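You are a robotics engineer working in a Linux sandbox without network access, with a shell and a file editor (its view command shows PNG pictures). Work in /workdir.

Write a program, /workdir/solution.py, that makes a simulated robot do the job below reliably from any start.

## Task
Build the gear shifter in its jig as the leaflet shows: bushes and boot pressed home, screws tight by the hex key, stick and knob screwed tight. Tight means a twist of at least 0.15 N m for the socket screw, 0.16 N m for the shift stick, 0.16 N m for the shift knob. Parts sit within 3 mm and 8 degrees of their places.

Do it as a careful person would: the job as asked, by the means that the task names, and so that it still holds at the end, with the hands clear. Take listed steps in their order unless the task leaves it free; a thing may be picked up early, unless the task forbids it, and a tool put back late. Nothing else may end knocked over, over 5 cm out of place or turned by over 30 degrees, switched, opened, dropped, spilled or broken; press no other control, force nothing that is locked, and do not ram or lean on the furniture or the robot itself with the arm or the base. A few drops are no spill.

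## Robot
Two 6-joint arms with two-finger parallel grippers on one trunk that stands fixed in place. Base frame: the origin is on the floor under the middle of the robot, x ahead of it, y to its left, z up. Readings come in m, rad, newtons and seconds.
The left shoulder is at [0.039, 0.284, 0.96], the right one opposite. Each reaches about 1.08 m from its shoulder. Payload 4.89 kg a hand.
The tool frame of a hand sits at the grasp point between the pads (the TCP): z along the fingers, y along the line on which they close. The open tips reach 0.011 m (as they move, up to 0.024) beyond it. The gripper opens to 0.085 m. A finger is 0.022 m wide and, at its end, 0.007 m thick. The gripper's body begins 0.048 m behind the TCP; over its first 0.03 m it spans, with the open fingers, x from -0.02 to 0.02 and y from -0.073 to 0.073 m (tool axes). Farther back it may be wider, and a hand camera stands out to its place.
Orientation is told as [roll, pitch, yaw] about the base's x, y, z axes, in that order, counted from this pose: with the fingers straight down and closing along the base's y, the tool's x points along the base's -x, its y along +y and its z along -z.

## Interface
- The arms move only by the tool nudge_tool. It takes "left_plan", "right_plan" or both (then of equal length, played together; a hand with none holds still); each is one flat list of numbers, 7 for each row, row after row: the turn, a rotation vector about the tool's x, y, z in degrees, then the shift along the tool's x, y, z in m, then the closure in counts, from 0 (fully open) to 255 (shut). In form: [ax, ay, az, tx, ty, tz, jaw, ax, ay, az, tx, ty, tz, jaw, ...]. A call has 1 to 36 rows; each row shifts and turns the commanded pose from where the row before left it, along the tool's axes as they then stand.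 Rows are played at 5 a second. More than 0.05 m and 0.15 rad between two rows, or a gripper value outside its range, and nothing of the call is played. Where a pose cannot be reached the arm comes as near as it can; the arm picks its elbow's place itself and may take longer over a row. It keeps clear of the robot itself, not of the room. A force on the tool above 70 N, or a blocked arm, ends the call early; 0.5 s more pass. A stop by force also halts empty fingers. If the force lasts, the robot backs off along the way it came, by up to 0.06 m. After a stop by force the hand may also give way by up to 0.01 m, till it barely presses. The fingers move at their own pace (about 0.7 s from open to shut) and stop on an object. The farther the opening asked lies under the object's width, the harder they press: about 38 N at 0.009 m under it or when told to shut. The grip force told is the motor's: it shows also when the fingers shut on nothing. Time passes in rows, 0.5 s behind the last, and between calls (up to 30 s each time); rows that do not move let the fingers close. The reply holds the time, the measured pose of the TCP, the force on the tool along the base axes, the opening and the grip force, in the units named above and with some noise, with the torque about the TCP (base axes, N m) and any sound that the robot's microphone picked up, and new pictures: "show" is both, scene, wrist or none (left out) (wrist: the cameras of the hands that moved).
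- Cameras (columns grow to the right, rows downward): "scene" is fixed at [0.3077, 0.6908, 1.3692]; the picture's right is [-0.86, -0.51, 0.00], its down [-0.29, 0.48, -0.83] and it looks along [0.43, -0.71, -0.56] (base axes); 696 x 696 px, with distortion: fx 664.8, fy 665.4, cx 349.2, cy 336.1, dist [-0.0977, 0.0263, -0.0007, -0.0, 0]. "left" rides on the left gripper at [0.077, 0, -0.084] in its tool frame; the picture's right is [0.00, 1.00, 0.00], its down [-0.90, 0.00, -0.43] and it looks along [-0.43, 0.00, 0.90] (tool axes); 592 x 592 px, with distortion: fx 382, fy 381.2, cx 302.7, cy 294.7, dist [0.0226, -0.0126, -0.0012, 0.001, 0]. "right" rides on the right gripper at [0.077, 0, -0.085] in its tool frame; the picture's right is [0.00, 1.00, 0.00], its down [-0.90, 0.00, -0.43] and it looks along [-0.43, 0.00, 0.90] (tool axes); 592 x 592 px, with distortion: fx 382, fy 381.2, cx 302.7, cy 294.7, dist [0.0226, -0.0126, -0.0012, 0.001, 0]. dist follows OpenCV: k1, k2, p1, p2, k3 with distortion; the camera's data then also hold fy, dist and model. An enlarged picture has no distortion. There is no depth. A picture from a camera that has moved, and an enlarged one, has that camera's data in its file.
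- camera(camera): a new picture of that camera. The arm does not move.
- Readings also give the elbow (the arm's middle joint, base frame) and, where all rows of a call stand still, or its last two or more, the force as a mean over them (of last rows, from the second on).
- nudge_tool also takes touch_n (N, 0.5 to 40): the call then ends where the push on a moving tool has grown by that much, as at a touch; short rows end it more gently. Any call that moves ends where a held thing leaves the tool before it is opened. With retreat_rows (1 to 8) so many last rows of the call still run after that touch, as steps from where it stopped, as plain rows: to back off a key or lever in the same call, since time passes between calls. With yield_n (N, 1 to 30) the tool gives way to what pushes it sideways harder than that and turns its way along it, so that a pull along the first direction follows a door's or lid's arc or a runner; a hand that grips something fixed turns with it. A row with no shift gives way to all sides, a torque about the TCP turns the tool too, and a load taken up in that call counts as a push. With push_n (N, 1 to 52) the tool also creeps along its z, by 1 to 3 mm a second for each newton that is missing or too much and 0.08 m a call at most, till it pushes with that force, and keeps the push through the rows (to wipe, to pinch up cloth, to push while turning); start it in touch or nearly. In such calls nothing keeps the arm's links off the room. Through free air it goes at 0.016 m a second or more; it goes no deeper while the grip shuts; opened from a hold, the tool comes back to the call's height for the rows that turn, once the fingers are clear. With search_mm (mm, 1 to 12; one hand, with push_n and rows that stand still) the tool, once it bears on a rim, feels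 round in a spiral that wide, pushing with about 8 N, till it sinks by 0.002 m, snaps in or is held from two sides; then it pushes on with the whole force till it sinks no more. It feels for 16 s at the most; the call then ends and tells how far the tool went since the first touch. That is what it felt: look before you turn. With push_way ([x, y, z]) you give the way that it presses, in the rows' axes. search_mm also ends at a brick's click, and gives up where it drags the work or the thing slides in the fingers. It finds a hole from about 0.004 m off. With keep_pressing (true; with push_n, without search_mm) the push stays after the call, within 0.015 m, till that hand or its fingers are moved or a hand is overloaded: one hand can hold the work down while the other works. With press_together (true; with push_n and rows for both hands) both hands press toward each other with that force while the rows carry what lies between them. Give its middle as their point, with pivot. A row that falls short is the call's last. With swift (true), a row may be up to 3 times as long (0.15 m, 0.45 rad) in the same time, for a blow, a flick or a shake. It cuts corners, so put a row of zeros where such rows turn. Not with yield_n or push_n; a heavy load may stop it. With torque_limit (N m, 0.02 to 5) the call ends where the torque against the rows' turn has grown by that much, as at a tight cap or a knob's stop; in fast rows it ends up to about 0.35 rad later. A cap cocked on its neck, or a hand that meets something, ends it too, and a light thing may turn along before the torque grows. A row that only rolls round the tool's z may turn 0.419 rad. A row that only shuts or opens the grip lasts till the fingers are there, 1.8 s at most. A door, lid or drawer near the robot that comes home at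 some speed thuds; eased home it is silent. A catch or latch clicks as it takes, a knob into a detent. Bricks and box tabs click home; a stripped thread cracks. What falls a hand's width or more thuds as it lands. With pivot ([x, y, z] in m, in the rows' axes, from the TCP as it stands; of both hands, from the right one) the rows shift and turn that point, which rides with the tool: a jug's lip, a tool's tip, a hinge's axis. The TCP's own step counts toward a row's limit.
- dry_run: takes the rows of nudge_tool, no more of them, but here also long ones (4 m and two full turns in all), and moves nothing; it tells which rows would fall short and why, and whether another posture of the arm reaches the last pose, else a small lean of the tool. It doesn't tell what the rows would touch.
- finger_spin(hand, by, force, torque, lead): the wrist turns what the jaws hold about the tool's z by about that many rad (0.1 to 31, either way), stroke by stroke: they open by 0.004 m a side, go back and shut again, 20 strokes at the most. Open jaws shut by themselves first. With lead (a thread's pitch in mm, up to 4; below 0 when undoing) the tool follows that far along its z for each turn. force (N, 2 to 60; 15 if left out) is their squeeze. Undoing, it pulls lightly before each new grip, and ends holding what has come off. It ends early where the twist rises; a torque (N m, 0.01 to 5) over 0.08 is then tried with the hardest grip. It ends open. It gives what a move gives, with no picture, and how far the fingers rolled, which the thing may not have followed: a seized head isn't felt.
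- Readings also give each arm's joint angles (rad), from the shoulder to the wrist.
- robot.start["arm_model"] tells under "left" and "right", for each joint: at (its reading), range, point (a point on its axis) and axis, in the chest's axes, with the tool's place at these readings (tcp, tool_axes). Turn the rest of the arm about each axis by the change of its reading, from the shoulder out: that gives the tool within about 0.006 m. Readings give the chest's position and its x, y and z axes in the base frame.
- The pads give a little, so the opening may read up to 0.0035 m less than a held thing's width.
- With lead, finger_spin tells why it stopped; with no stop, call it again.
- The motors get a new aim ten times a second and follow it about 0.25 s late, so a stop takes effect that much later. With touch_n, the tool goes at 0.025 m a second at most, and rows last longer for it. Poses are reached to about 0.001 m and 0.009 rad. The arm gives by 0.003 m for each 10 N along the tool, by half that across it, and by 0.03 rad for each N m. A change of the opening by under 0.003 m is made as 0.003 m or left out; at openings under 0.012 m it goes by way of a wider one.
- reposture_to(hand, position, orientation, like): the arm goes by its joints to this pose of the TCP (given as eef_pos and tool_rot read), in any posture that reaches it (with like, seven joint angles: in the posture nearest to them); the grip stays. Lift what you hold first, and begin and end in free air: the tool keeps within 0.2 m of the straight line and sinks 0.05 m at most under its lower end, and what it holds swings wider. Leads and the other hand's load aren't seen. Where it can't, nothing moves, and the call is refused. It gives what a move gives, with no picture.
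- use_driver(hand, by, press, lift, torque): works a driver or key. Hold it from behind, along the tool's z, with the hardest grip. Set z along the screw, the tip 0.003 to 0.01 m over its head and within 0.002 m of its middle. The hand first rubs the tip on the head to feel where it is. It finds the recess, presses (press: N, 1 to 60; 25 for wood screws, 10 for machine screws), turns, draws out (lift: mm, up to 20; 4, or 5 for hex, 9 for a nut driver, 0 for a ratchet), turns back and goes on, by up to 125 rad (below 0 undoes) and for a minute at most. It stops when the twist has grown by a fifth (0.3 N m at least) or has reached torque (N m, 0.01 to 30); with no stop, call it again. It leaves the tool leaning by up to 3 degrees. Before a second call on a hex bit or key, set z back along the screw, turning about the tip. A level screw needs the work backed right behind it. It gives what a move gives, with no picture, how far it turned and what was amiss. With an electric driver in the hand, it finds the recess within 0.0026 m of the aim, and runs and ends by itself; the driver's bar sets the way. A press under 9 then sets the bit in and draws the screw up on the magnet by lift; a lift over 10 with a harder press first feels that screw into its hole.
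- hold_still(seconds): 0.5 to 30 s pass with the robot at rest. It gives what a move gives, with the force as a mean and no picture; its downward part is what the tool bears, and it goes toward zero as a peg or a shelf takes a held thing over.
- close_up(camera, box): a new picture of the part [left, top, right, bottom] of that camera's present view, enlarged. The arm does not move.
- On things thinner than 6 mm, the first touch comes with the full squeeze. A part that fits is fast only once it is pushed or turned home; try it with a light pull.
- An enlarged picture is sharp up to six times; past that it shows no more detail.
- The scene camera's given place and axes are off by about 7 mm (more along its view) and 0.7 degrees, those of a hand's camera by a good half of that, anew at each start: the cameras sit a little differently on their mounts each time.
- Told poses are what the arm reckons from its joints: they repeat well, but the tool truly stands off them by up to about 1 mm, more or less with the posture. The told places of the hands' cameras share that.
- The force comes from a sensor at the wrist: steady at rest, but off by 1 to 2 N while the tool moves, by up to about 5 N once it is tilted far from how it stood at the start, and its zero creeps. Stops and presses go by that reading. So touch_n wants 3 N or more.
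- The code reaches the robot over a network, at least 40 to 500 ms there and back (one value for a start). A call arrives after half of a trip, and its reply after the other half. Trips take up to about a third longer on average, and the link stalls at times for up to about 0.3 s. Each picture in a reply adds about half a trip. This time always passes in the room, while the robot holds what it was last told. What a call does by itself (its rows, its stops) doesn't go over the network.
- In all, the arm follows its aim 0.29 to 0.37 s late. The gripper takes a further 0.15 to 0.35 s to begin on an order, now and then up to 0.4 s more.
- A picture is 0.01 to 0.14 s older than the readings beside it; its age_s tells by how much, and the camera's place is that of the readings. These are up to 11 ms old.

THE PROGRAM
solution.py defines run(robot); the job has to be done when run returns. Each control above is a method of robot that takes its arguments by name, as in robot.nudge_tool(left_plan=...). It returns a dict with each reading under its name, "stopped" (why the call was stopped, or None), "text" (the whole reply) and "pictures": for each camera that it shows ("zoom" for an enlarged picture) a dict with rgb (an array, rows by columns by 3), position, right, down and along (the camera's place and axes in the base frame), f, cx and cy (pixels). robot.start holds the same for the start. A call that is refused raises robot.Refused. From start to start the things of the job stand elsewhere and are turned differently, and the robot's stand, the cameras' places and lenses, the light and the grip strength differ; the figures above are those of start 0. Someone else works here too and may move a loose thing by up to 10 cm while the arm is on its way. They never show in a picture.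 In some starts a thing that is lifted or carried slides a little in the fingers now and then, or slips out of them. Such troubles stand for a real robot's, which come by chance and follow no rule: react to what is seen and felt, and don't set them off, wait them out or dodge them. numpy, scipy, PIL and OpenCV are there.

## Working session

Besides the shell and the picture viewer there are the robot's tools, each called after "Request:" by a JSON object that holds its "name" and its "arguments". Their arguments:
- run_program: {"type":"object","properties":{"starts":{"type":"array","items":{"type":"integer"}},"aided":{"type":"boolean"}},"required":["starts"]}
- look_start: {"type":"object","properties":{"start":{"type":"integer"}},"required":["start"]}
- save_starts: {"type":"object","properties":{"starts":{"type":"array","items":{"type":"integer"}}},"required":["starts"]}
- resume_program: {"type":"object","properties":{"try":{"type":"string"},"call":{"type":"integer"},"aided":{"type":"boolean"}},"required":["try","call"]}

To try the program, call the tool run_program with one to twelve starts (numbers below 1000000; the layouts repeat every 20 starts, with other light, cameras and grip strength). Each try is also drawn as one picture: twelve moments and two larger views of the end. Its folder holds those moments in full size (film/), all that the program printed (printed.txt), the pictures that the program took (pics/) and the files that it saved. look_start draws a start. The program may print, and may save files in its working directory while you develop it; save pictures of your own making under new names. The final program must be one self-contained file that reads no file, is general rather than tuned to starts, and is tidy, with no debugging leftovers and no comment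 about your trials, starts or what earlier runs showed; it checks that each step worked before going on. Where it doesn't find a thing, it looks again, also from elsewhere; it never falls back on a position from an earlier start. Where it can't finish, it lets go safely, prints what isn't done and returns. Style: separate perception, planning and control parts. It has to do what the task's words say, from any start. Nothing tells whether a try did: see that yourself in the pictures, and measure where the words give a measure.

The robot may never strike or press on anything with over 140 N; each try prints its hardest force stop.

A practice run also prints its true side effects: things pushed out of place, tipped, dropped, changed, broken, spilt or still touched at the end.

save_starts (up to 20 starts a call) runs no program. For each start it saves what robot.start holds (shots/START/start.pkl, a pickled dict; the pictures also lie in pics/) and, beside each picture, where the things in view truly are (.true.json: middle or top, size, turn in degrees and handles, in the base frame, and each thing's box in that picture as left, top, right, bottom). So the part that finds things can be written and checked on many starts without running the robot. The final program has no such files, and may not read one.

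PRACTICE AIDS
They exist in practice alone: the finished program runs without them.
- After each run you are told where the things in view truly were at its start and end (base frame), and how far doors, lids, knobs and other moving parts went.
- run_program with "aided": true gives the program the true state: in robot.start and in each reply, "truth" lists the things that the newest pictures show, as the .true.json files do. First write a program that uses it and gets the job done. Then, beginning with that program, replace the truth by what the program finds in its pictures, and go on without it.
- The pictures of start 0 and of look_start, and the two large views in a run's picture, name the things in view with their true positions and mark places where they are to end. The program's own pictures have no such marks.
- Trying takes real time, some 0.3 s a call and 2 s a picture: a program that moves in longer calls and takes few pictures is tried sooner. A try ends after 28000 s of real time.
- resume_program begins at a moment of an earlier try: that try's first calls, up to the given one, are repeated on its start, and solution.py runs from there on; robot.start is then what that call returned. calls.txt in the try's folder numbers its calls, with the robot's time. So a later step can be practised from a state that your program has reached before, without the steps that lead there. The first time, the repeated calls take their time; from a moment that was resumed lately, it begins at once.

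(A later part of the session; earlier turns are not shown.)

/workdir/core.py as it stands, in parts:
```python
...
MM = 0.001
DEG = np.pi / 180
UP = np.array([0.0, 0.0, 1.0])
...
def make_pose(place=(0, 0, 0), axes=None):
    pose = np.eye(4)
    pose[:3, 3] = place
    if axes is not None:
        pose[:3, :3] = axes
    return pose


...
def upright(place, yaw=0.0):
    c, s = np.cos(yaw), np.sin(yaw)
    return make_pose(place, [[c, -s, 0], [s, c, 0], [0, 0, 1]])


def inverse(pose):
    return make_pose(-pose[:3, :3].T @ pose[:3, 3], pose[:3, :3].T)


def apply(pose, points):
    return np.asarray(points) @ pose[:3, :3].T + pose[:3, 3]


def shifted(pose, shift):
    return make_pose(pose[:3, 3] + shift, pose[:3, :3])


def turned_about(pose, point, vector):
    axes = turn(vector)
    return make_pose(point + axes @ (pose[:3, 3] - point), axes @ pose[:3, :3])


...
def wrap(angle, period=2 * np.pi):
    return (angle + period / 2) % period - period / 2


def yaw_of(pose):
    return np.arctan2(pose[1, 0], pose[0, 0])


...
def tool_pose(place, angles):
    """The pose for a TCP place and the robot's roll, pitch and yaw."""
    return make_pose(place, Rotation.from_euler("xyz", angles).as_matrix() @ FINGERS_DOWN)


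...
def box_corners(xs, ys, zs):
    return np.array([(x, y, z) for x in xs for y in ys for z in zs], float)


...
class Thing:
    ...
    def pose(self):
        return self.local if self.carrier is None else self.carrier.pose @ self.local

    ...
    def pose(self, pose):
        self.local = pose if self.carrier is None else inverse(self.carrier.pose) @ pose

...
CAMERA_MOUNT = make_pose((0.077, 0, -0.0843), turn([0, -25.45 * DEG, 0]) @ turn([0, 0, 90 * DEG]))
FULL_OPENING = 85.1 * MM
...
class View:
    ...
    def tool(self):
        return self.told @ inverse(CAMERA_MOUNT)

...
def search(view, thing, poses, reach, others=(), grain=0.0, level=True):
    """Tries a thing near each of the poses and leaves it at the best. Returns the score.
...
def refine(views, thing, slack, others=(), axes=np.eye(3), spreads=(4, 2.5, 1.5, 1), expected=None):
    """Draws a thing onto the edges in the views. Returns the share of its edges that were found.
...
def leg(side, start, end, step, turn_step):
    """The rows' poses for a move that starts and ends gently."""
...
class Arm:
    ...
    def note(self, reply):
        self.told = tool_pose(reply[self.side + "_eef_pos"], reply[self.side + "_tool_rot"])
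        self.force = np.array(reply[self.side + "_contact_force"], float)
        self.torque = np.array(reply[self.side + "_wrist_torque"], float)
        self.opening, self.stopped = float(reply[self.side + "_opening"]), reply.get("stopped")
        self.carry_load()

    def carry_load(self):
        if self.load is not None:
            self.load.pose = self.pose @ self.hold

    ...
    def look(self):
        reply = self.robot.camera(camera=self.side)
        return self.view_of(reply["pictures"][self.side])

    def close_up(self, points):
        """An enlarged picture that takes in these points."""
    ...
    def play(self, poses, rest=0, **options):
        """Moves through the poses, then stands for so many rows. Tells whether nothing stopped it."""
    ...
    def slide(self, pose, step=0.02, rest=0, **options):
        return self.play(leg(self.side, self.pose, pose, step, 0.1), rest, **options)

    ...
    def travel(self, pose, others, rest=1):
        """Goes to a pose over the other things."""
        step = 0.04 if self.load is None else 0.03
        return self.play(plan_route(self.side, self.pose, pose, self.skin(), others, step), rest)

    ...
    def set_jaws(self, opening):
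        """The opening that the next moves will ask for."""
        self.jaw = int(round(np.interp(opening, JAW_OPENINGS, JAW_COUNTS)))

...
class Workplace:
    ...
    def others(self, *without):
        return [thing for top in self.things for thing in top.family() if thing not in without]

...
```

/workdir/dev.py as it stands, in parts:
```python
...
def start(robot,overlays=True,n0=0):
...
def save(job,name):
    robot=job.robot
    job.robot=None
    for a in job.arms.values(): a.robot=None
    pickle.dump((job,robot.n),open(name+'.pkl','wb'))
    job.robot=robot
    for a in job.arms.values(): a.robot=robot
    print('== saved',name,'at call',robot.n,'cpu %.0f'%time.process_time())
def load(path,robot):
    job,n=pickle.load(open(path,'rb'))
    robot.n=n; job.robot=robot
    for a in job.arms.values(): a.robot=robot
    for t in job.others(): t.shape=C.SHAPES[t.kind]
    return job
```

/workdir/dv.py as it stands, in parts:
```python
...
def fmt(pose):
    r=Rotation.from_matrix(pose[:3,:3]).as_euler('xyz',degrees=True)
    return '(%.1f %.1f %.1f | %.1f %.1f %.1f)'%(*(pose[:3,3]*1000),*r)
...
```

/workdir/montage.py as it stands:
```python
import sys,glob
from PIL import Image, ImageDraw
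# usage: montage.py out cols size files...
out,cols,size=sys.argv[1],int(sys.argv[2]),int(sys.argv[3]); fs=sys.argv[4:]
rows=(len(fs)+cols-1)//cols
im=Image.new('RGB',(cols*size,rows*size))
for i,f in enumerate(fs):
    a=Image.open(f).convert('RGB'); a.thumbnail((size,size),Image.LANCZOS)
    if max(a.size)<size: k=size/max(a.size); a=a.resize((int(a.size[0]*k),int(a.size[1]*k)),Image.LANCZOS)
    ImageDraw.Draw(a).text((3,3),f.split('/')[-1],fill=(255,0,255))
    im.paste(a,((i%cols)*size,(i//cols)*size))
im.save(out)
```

View /workdir/view/a.png

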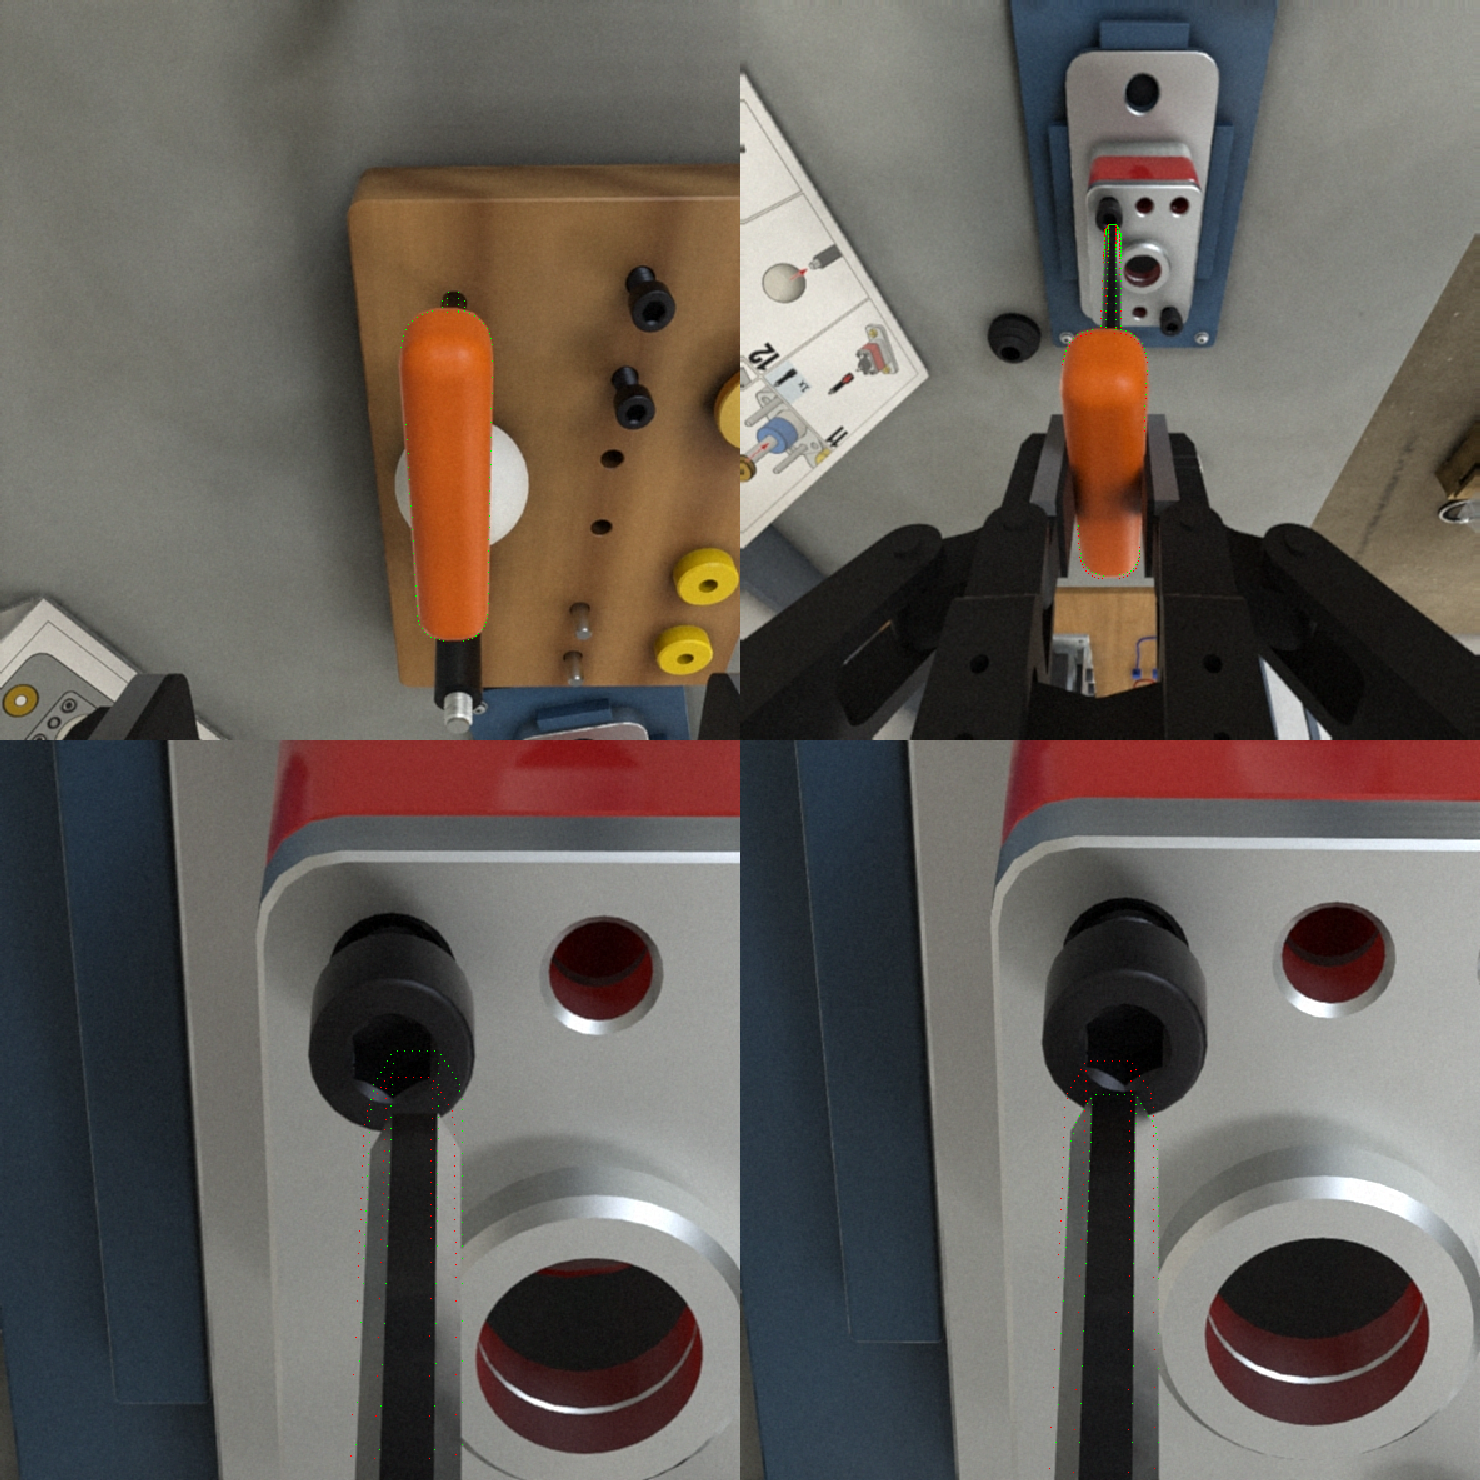

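```bash
cd /workdir && cat > solution.py <<'EOF'
import sys, os; sys.path.insert(0,'/workdir')
import dev, core as C, numpy as np
from core import *
from dv import fmt
def run(robot):
    robot=dev.start(robot)
    job=dev.load('/workdir/runs/010_start7/keyend.pkl',robot)
    for a in job.arms.values(): a.note(robot.start)
    arm=job.arms['right']; key=arm.load
    arm.hold=tool_pose((0,0,0),(0,0,0))
    arm.hold=make_pose(np.array([37.2,0.4,137.8])*MM,Rotation.from_euler('xyz',[179.8,15.7,-0.2],degrees=True).as_matrix())
    arm.carry_load()
    screw=[t for t in job.jig.riders if t.kind=='screw'][-1]
    screw.pose=job.jig.pose@upright(np.array([32,17,-1])*MM)
    head=apply(screw.pose,(0,0,53*MM))
    yaw=yaw_of(key.pose)
    arm.slide(shifted(arm.pose,15*MM*UP),5*MM)
    arm.slide(upright(head+(0,0.014,0.015),yaw)@inverse(arm.hold),rest=2)
    tip=key.pose[:3,3]
    v=arm.close_up(tip+box_corners((-.012,.012),(-.012,.012),(-.01,.02)))
    search(v,key,[key.pose],5*MM,job.others(),level=True)
    C.refine([v],key,(0.5,0.3,0.3,1,2,0.5),job.others(),arm.pose[:3,:3],spreads=(6,4,2.5,1.5,1))
    arm.hold=inverse(arm.pose)@key.pose; print('hold',fmt(arm.hold))
    left=job.arms['left']; left.set_jaws(FULL_OPENING)
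    tip=key.pose[:3,3]
    for yw in (-90,-50):
        P=tool_pose((0,0,0),(0,-45*DEG,yw*DEG))
        P[:3,3]=tip+0.01*UP-apply(P@CAMERA_MOUNT,(0,0,0.22))
        left.travel(P,job.others(key),rest=2)
        left.look()
        left.close_up(tip+box_corners((-.01,.01),(-.03,.01),(-.03,.01)))
    dev.save(job,'looked')
    box=head+box_corners((-.012,.012),(-.012,.012),(-.005,.015))
    v=arm.close_up(box)
    C.refine([v],screw,(0.3,0.3,1.5,.1,.1,.1),job.others(),spreads=(10,6,4,2.5,1.5,1))
    head=apply(screw.pose,(0,0,53*MM))
    rel=lambda: fmt(inverse(upright(head,yaw))@key.pose)
    top=upright(head+3*MM*UP,yaw)@inverse(arm.hold)
    arm.slide(shifted(top,5*MM*UP)); arm.slide(top,rest=1); print('aligned',rel())
    arm.close_up(box)
    for n in range(5):
        arm.slide(shifted(top,-14*MM*UP),2*MM,touch_n=5)
        print('down',rel())
        if n<2: arm.close_up(box); left.close_up(tip+box_corners((-.01,.01),(-.03,.01),(-.03,.01)))
        down=arm.pose[2,:3].tolist(); down=[-d for d in down]
        for k in range(4):
            arm.play([turned_about(arm.pose,head,-UP*a*DEG) for a in (7.5,15,22.5,30)],rest=0,push_n=6,push_way=down)
            print('turn',rel())
        if n<2: arm.close_up(box); left.close_up(tip+box_corners((-.01,.01),(-.03,.01),(-.03,.01)))
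        up=shifted(arm.pose,(top[2,3]-arm.pose[2,3]+2*MM)*UP)
        arm.play(leg(arm.side,arm.pose,up,4*MM,0.1),rest=1)
        print('up',rel())
        arm.play([turned_about(top,head,-UP*a*DEG) for a in np.arange(112.5,-1,-7.5)],rest=1)
        print('back',rel())
    dev.save(job,'keyend')
EOF
```

```text
(no output)
```

Request:
{"name": "resume_program", "arguments": {"try": "010_start7", "call": 193, "aided": true}}

```text
start 7: the program ran to its end; ended at 543 s after 56 calls; force stops 0; side effects: sh key is still touched; picture: runs/011_start7/film.png
truly, at the start (base frame, m): dowel pin middle [0.819, -0.112, 0.767], turned -105.0 degrees; dowel pin middle [0.81, -0.146, 0.767], turned -105.0 degrees; white pivot cup middle [0.772, 0.35, 0.748], turned -65.0 degrees; blue pivot cap middle [0.844, 0.4, 0.747], turned 58.0 degrees; ball lever middle [0.823, -0.405, 0.79], turned 11.0 degrees; brass thrust ring middle [0.729, -0.243, 0.785], turned -105.0 degrees; red collar middle [0.725, 0.229, 0.756], turned 75.0 degrees; retainer plate middle [0.904, 0.279, 0.747], turned 28.0 degrees; yellow mount bush middle [0.766, -0.108, 0.773], turned -105.0 degrees; yellow mount bush middle [0.753, -0.157, 0.773], turned -105.0 degrees; socket screw middle [0.793, -0.193, 0.77], turned -105.0 degrees; socket screw middle [0.784, -0.227, 0.77], turned -105.0 degrees; socket screw middle [0.774, -0.261, 0.77], turned -105.0 degrees; socket screw middle [0.765, -0.295, 0.77], turned -105.0 degrees; dust boot middle [0.927, 0.173, 0.752], turned -94.0 degrees; shift stick middle [0.856, -0.19, 0.816], turned -105.0 degrees
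truly, at the end (base frame, m): dowel pin middle [0.819, -0.112, 0.767], turned -105.0 degrees; dowel pin middle [0.81, -0.146, 0.767], turned -105.0 degrees; ball lever middle [0.823, -0.405, 0.79], turned 11.0 degrees; brass thrust ring middle [0.729, -0.243, 0.785], turned -105.0 degrees; red collar middle [0.83, 0.059, 0.798], turned 90.0 degrees; retainer plate middle [0.83, 0.059, 0.821], turned -90.0 degrees; yellow mount bush middle [0.766, -0.108, 0.773], turned -105.0 degrees; yellow mount bush middle [0.753, -0.157, 0.773], turned -105.0 degrees; socket screw middle [0.813, 0.091, 0.808], turned 144.0 degrees; socket screw middle [0.847, 0.027, 0.805], turned 94.0 degrees; socket screw middle [0.774, -0.261, 0.77], turned -105.0 degrees; socket screw middle [0.765, -0.295, 0.77], turned -105.0 degrees; dust boot middle [0.927, 0.173, 0.752], turned -94.0 degrees; shift stick middle [0.856, -0.19, 0.816], turned -105.0 degrees; shift knob middle [0.838, -0.247, 0.795], turned -105.0 degrees; orange hex key middle [0.847, 0.028, 0.908], turned -90.0 degrees
```

```bash
cd /workdir && cat > lg.sh <<'EOF'
#!/bin/sh
# lg.sh run [from-pattern] : compact log
awk -v p="$2" 'p==""||$0~p{f=1} f' runs/$1/log.txt | sed -e 's/joints allow a turn about the tool.s z of: \[[^]]*\]//' -e 's/the force on the tool changed by as much as was asked.*/TOUCH/' -e 's/ (right hand)//;s/ (left hand)//' -e 's/  */ /g' -e 's/\[ /[/g' -e "s/'push_way': \[[^]]*\]/way/" | cut -c1-${W:-230}
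EOF
chmod +x lg.sh; ./lg.sh 011_start7; python3 montage.py view/a.png 4 400 $(ls runs/011_start7/pics/*zoom.png | head -12)
```

```text
 #194 t437.6 R 5r j255 -> [846.5 19.8 990. ] [-1.1 -21.7 90.5] F[1.2 0.4 -0.6] T[-0.01 0.14 0.05] o18.0 g32 
 #195 t439.6 R 5r j255 -> [846.6 39.5 990.9] [-0.3 -15.7 90.4] F[0.8 0.5 -0.1] T[-0.05 0.07 0.04] o18.0 g32 
 #196 close_up right
 fit key 0.80 (847.1 37.9 848.5 | 0.2 -0.2 -89.5) moved [-0.02 0.09 0.02]
hold (38.9 0.4 137.3 | 179.8 15.9 -0.2)
 #197 t445.8 L 22r j0 -> [848.3 132.2 925.4] [0. -44.9 -89.9] F[-0.2 1.2 -0.6] T[-0.15 0.02 0.06] o85.2 g0 
 #198 camera left
 #199 close_up left
 #200 t450.3 L 11r j0 -> [787.8 109. 927.5] [0.1 -45. -50. ] F[-0.6 -0.6 -1.8] T[-0.03 -0.13 0.12] o85.2 g0 
 #201 camera left
 #202 close_up left
== saved looked at call 202 cpu 1
 #203 close_up right
 fit screw 0.57 (847.1 26.0 780.0 | 0.1 0.2 -89.7) moved [0.19 0.04 0.11]
 #204 t453.6 R 2r j255 -> [846.7 27. 983.9] [0.2 -15.7 90.3] F[0.7 0.7 -0.6] T[-0.07 0.08 0.02] o18.0 g32 
 #205 t455.2 R 3r j255 -> [846.9 27.2 977.5] [-0.2 -15.6 89.9] F[0.6 0.7 -0.9] T[-0.05 0.07 0.03] o18.0 g32 
aligned (1.0 0.3 1.9 | 0.1 -0.3 -0.3)
 #206 close_up right
 #207 t458.0 R 8r j255 {'touch_n': 5} -> [846.7 26.8 973.2] [-0.2 -16.1 90.4] F[1.1 0.4 0.4] T[-0.01 0.13 0.05] o18.0 g32 stopped in row 6: TOUCH
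down (-0.9 -0.0 -1.7 | 0.2 0.3 0.2)
 #208 close_up right
 #209 close_up left
 #210 t461.1 R 4r j255 {'push_n': 6, way} -> [847.3 27.6 969.6] [-0.1 -16. 60.3] F[0.2 0.8 -0.7] T[0.1 -0.05 -0.01] o18.0 g32 
turn (-1.3 0.3 -5.9 | 0.1 0.1 -29.8)
 #211 t462.9 R 4r j255 {'push_n': 6, way} -> [847.4 27.6 969.4] [-0.2 -16. 30.5] F[0.3 0.9 4.3] T[0.07 0.05 -0.01] o18.0 g32 
turn (-1.0 0.8 -6.1 | 0.1 0.1 -59.7)
 #212 t464.8 R 4r j255 {'push_n': 6, way} -> [847.6 27.2 969.3] [-0.1 -15.9 0.3] F[-0.6 1. 3.8] T[0.2 -0.03 0. ] o18.0 g32 
turn (-0.7 0.6 -6.2 | -0.0 0.0 -89.9)
 #213 t466.6 R 4r j255 {'push_n': 6, way} -> [847.8 26.4 969.4] [-0.1 -15.7 -29.7] F[-0.6 0.6 5. ] T[0.06 0.08 0. ] o18.0 g32 
turn (-0.0 0.5 -6.1 | -0.0 -0.2 -119.8)
 #214 close_up right
 #215 close_up left
 #216 t469.9 R 5r j255 -> [848.5 26.4 977.1] [-0.3 -15.8 -29.6] F[-0.1 -0.4 -1.7] T[0.02 -0.03 -0.02] o18.0 g32 
up (0.8 1.4 1.6 | 0.2 0.0 -119.9)
 #217 t474.3 R 17r j255 -> [846.5 27.2 978. ] [0. -15.8 90.1] F[0.8 0.8 -0.6] T[-0.05 0.07 0.02] o18.0 g32 
back (-0.2 -0.8 2.5 | 0.0 -0.1 -0.1)
 #218 t476.9 R 8r j255 {'touch_n': 5} -> [847.3 26.9 969.5] [-0.1 -16.2 90.1] F[0.7 1. 1.3] T[-0.03 0.03 0.03] o18.0 g32 stopped in row 8: TOUCH
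down (-0.9 0.3 -6.0 | 0.1 0.3 -0.1)
 #219 close_up right
 #220 close_up left
 #221 t480.0 R 4r j255 {'push_n': 6, way} -> [846.8 27.3 969.4] [-0.4 -16.2 60.1] F[0.7 0.8 5.1] T[0.09 -0.07 -0.01] o18.0 g32 
turn (-1.0 0.9 -6.2 | 0.3 0.3 -30.2)
 #222 t481.8 R 4r j255 {'push_n': 6, way} -> [846.8 27.1 969.3] [-0.3 -16.3 30.3] F[0.9 1.1 4.2] T[0.2 -0.05 0. ] o18.0 g32 
turn (-0.6 1.0 -6.3 | 0.2 0.4 -59.9)
 #223 t483.6 R 4r j255 {'push_n': 6, way} -> [846.9 26.9 969.2] [-0.1 -16.3 0.4] F[-0.4 -0.1 4.5] T[0.04 0.09 0. ] o18.0 g32 
turn (-0.2 1.1 -6.4 | 0.0 0.4 -89.8)
 #224 t485.5 R 4r j255 {'push_n': 6, way} -> [846.9 26.8 969.1] [-0.1 -16.2 -29.9] F[-0.8 1.3 5.7] T[0.11 0.1 0. ] o18.0 g32 
turn (0.4 0.9 -6.5 | 0.0 0.3 -120.1)
 #225 close_up right
 #226 close_up left
 #227 t488.8 R 5r j255 -> [847.1 26.6 976.8] [-0.5 -16.3 -29.9] F[-0.3 -0.2 -1.5] T[-0.01 -0.05 -0.03] o18.0 g32 
up (1.9 0.8 1.2 | 0.4 0.5 -120.3)
 #228 t493.2 R 17r j255 -> [846.7 26.9 978.4] [0. -16.1 90.5] F[0.5 1.5 -0.6] T[-0.19 0.04 0.01] o18.0 g32 
back (-0.5 -0.6 2.8 | -0.1 0.1 0.3)
 #229 t495.8 R 8r j255 {'touch_n': 5} -> [847.6 27. 968.9] [-0.1 -16.3 90.5] F[0.9 1.8 0.4] T[0.02 0. 0.02] o18.0 g32 stopped in row 8: TOUCH
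down (-1.1 0.6 -6.7 | 0.0 0.4 0.3)
 #230 t497.6 R 4r j255 {'push_n': 6, way} -> [847.2 26.8 968.8] [-0.2 -16.4 60.3] F[2. 1.8 4.5] T[0.19 -0.09 0.02] o18.0 g31 
turn (-0.9 1.0 -6.8 | 0.1 0.4 -29.9)
 #231 t499.5 R 4r j255 {'push_n': 6, way} -> [847.5 27. 968.7] [-0.1 -16.2 30.3] F[1.5 1.6 4.9] T[0.09 -0.09 -0.05] o18.0 g32 
turn (-0.4 1.4 -6.9 | 0.1 0.3 -59.9)
 #232 t501.3 R 4r j255 {'push_n': 6, way} -> [847.3 26.7 968.6] [0. -16.2 0.1] F[0.3 2. 4.2] T[0.2 0.07 -0.04] o18.0 g32 
turn (0.0 1.4 -7.0 | -0.0 0.3 -90.1)
 #233 t503.2 R 4r j255 {'push_n': 6, way} -> [846.8 26.9 968.5] [-0.1 -16.2 -29.9] F[-1.1 1.9 6.2] T[0.17 0.01 -0.02] o18.0 g32 
turn (0.6 0.8 -7.1 | 0.1 0.4 -120.2)
 #234 t505.4 R 6r j255 -> [847.7 26. 977. ] [-0.5 -16.4 -29.8] F[-0.3 0. -1.9] T[-0.03 -0.07 -0.01] o18.0 g32 
up (2.6 1.7 1.4 | 0.4 0.6 -120.1)
 #235 t509.8 R 17r j255 -> [846.2 27.1 978.4] [0.3 -16.1 90.3] F[0.4 0.9 -1. ] T[-0.07 0.03 0. ] o18.0 g32 
back (-0.7 -1.8 2.8 | -0.3 0.1 0.2)
 #236 t512.0 R 8r j255 {'touch_n': 5} -> [846.8 27.2 973.4] [0.3 -16.1 90.2] F[0.7 1. 0.8] T[-0.12 0.09 0.04] o18.0 g32 stopped in row 6: TOUCH
down (-0.8 -1.2 -2.2 | -0.3 0.1 0.0)
 #237 t513.8 R 4r j255 {'push_n': 6, way} -> [846.9 27.2 972.2] [-0.3 -16.4 60.3] F[1.7 0. 4.6] T[-0.11 -0.11 -0.01] o18.0 g32 
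turn (-1.1 1.0 -3.4 | 0.2 0.4 -30.0)
 #238 t515.6 R 4r j255 {'push_n': 6, way} -> [846.7 27.6 972.2] [-0.4 -16.4 30.4] F[1.1 0.2 4.1] T[0.11 -0.02 -0.02] o18.0 g32 
turn (-0.7 1.3 -3.4 | 0.4 0.5 -59.9)
 #239 t517.5 R 4r j255 {'push_n': 6, way} -> [847.5 27.1 972. ] [-0.1 -16.1 -0.1] F[1.4 1. 5.4] T[0.16 -0.09 -0.03] o18.0 g31 
turn (-0.2 1.3 -3.6 | 0.0 0.2 -90.3)
 #240 t519.3 R 4r j255 {'push_n': 6, way} -> [847. 27. 968.6] [-0.2 -16.1 -29.7] F[-0.3 1.5 1.6] T[0.22 0.04 -0.01] o18.0 g32 
turn (0.5 0.7 -7.0 | 0.1 0.3 -119.9)
 #241 t521.3 R 5r j255 -> [846.7 26.4 978.9] [-0.6 -16.3 -29.5] F[-0.1 0.1 -2.1] T[-0.06 -0.05 -0.02] o18.0 g32 
up (2.2 0.2 3.3 | 0.6 0.4 -119.9)
 #242 t525.8 R 17r j255 -> [847.5 27.6 978.6] [0.2 -16.2 90.1] F[0.8 1.2 -0.6] T[-0.13 0.07 0.01] o18.0 g32 
back (-1.4 -0.3 3.0 | -0.3 0.2 -0.0)
 #243 t528.6 R 9r j255 {'touch_n': 5} -> [847.6 27. 968.5] [-0.1 -16.3 90.1] F[0.8 0.8 1.2] T[-0.01 0.06 0.05] o18.0 g32 stopped in row 9: TOUCH
down (-1.0 0.5 -7.1 | -0.0 0.3 -0.1)
 #244 t530.4 R 4r j255 {'push_n': 6, way} -> [846.9 27.1 968.5] [-0.2 -16.4 60.2] F[1.6 1.5 5.2] T[0.07 -0.12 -0.03] o18.0 g31 
turn (-1.1 0.8 -7.1 | 0.2 0.4 -30.1)
 #245 t532.3 R 4r j255 {'push_n': 6, way} -> [847.1 26.7 968.4] [0. -16.4 29.9] F[1. 0.7 3.8] T[0.12 -0.07 0. ] o18.0 g32 
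turn (-0.6 1.2 -7.2 | -0.0 0.5 -60.3)
 #246 t534.1 R 4r j255 {'push_n': 6, way} -> [846.8 26.8 968.3] [0. -16.4 0. ] F[-0.6 1.6 3.7] T[0.23 0.11 -0.03] o18.0 g31 
turn (-0.1 1.3 -7.3 | -0.0 0.5 -90.2)
 #247 t536.0 R 4r j255 {'push_n': 6, way} -> [846.6 26.9 968.2] [-0.1 -16.3 -30. ] F[-0.6 1.7 4.7] T[0.17 0.06 -0.02] o18.0 g32 
turn (0.7 0.7 -7.4 | 0.1 0.4 -120.3)
 #248 t538.2 R 6r j255 -> [846.8 26.3 976.8] [-0.6 -16.5 -29.9] F[0.3 0. -1.6] T[-0.02 0.04 -0.05] o18.0 g32 
up (2.6 0.8 1.2 | 0.6 0.7 -120.3)
 #249 t542.7 R 17r j255 -> [847. 27.2 978.8] [-0.2 -15.9 90.4] F[0.4 0.6 -0.9] T[-0.06 0.01 0. ] o18.0 g32 
back (-0.2 0.3 3.2 | 0.2 -0.1 0.1)
== saved keyend at call 249 cpu 1
```

View /workdir/view/a.png

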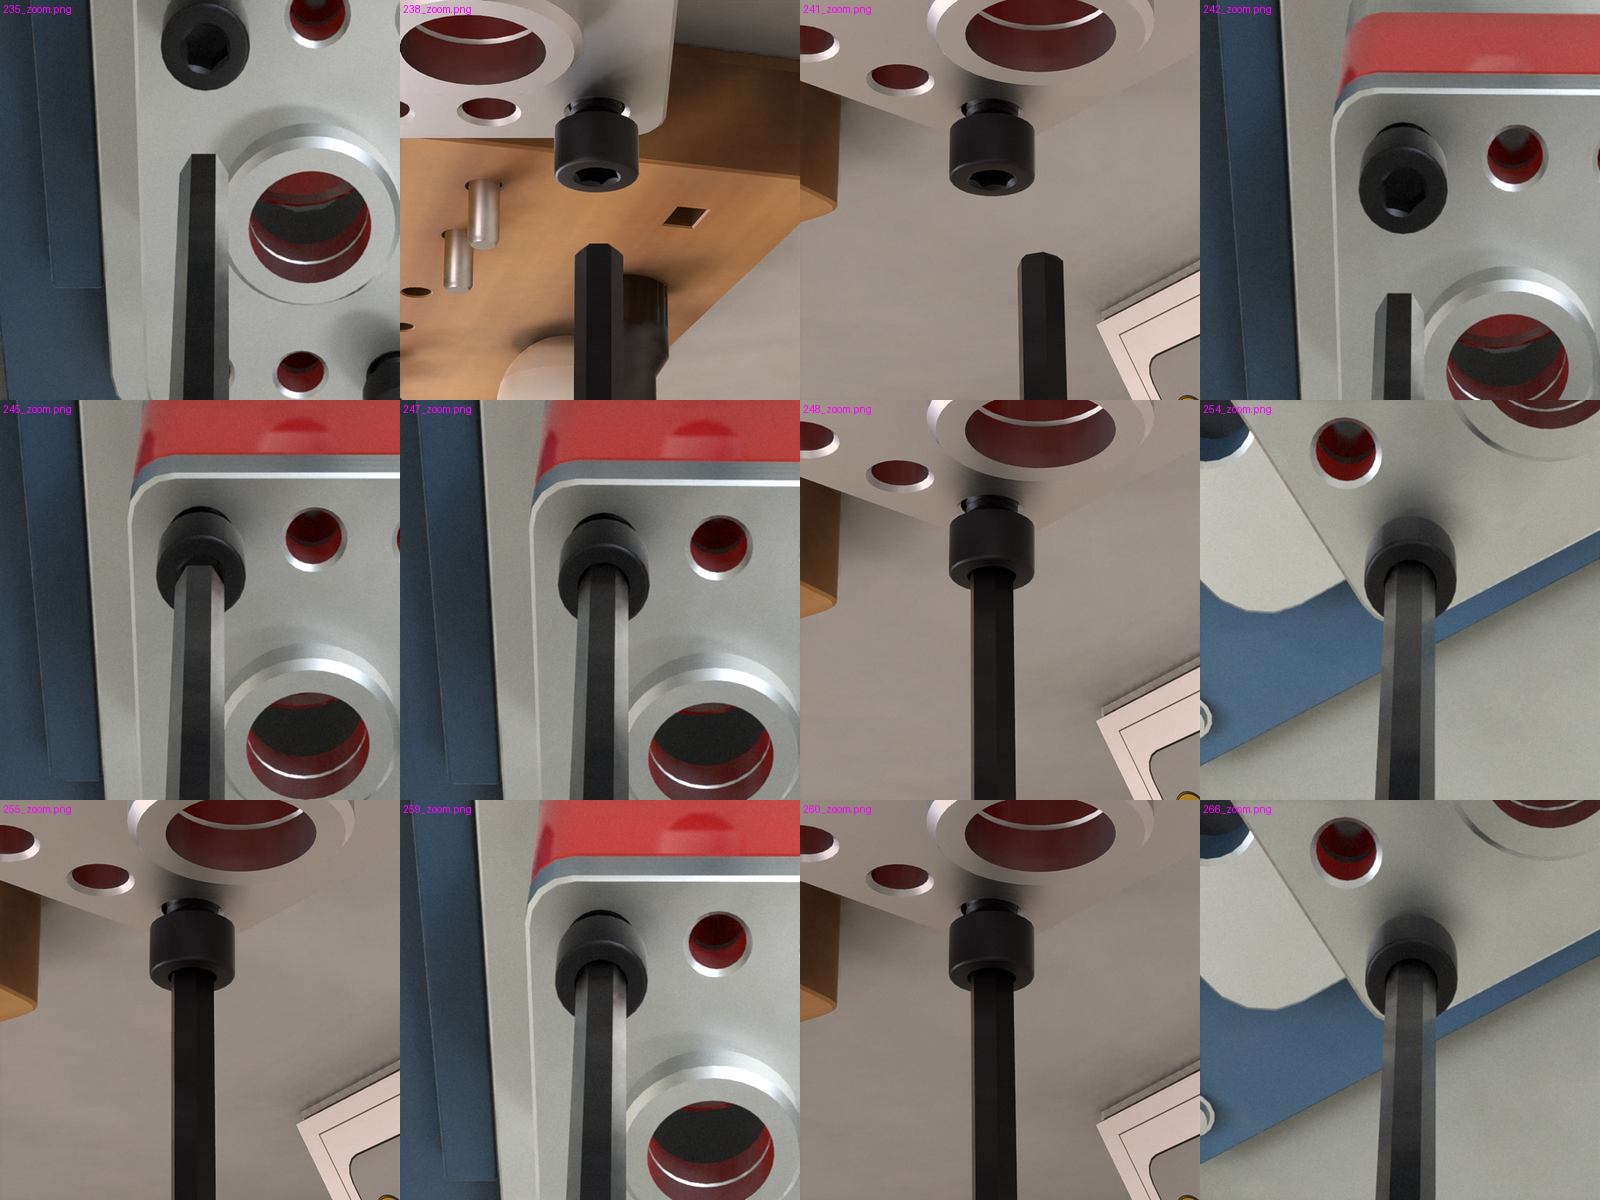

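```bash
cd /workdir && cat > solution.py <<'EOF'
import sys, os; sys.path.insert(0,'/workdir')
import dev, core as C, numpy as np
from core import *
from dv import fmt
def run(robot):
    robot=dev.start(robot)
    job=dev.load('/workdir/runs/011_start7/keyend.pkl',robot)
    for a in job.arms.values(): a.note(robot.start)
    arm=job.arms['right']; key=arm.load
    screw=[t for t in job.jig.riders if t.kind=='screw'][-1]
    head=apply(screw.pose,(0,0,53*MM))
    yaw=yaw_of(key.pose)
    rel=lambda: fmt(inverse(upright(head,yaw))@key.pose)
    start=upright(head+(0.6*MM,-0.6*MM,0),yaw)@inverse(arm.hold)
    depth=-7.4*MM; ang=0
    for n in range(14):
        top=shifted(start,(depth+8*MM)*UP)
        up=shifted(arm.pose,(top[2,3]-arm.pose[2,3])*UP)
        rows=leg(arm.side,arm.pose,up,5*MM,0.1)+[turned_about(top,head,-UP*a*DEG) for a in np.linspace(ang,0,int(ang/8.2)+2)[1:]]+[top]
        rows+=[shifted(top,-d*MM*UP) for d in (2.5,5,7.5,9)]
        arm.play(rows)
        print('in',rel())
        down=(-arm.pose[2,:3]).tolist()
        ok=arm.play([turned_about(arm.pose,head,-UP*a*DEG) for a in np.linspace(0,120,16)[1:]],push_n=6,push_way=down,torque_limit=0.12)
        ang=wrap(yaw-yaw_of(key.pose))/DEG
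        depth=key.pose[2,3]-head[2]
        print('turned',rel())
        if not ok: break
    arm.play([],rest=4)
    for k in range(30):
        arm.play([turned_about(arm.pose,head,-UP*2.5*DEG)],rest=3)
        print('step',rel())
        if abs(arm.torque[2])>1.3 or 'crack' in robot.last['text']: break
    dev.save(job,'keyend')
EOF
```

```text
(no output)
```

Request:
{"name": "resume_program", "arguments": {"try": "011_start7", "call": 249, "aided": true}}

```text
start 7: the program ran to its end; ended at 737 s after 59 calls; force stops 0; side effects: sh key is still touched; picture: runs/012_start7/film.png
truly, at the start (base frame, m): dowel pin middle [0.819, -0.112, 0.767], turned -105.0 degrees; dowel pin middle [0.81, -0.146, 0.767], turned -105.0 degrees; white pivot cup middle [0.772, 0.35, 0.748], turned -65.0 degrees; blue pivot cap middle [0.844, 0.4, 0.747], turned 58.0 degrees; ball lever middle [0.823, -0.405, 0.79], turned 11.0 degrees; brass thrust ring middle [0.729, -0.243, 0.785], turned -105.0 degrees; red collar middle [0.725, 0.229, 0.756], turned 75.0 degrees; retainer plate middle [0.904, 0.279, 0.747], turned 28.0 degrees; yellow mount bush middle [0.766, -0.108, 0.773], turned -105.0 degrees; yellow mount bush middle [0.753, -0.157, 0.773], turned -105.0 degrees; socket screw middle [0.793, -0.193, 0.77], turned -105.0 degrees; socket screw middle [0.784, -0.227, 0.77], turned -105.0 degrees; socket screw middle [0.774, -0.261, 0.77], turned -105.0 degrees; socket screw middle [0.765, -0.295, 0.77], turned -105.0 degrees; dust boot middle [0.927, 0.173, 0.752], turned -94.0 degrees; shift stick middle [0.856, -0.19, 0.816], turned -105.0 degrees
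truly, at the end (base frame, m): dowel pin middle [0.819, -0.112, 0.767], turned -105.0 degrees; dowel pin middle [0.81, -0.146, 0.767], turned -105.0 degrees; white pivot cup middle [0.772, 0.35, 0.748], turned -65.0 degrees; blue pivot cap middle [0.844, 0.4, 0.747], turned 58.0 degrees; ball lever middle [0.823, -0.405, 0.79], turned 11.0 degrees; brass thrust ring middle [0.729, -0.243, 0.785], turned -105.0 degrees; red collar middle [0.83, 0.059, 0.798], turned 90.0 degrees; retainer plate middle [0.831, 0.058, 0.821], turned -90.0 degrees; yellow mount bush middle [0.766, -0.108, 0.773], turned -105.0 degrees; yellow mount bush middle [0.753, -0.157, 0.773], turned -105.0 degrees; socket screw middle [0.813, 0.091, 0.808], turned 144.0 degrees; socket screw middle [0.847, 0.027, 0.803], turned -83.0 degrees; socket screw middle [0.774, -0.261, 0.77], turned -105.0 degrees; socket screw middle [0.765, -0.295, 0.77], turned -105.0 degrees; dust boot middle [0.927, 0.173, 0.752], turned -94.0 degrees; shift stick middle [0.856, -0.19, 0.816], turned -105.0 degrees
```

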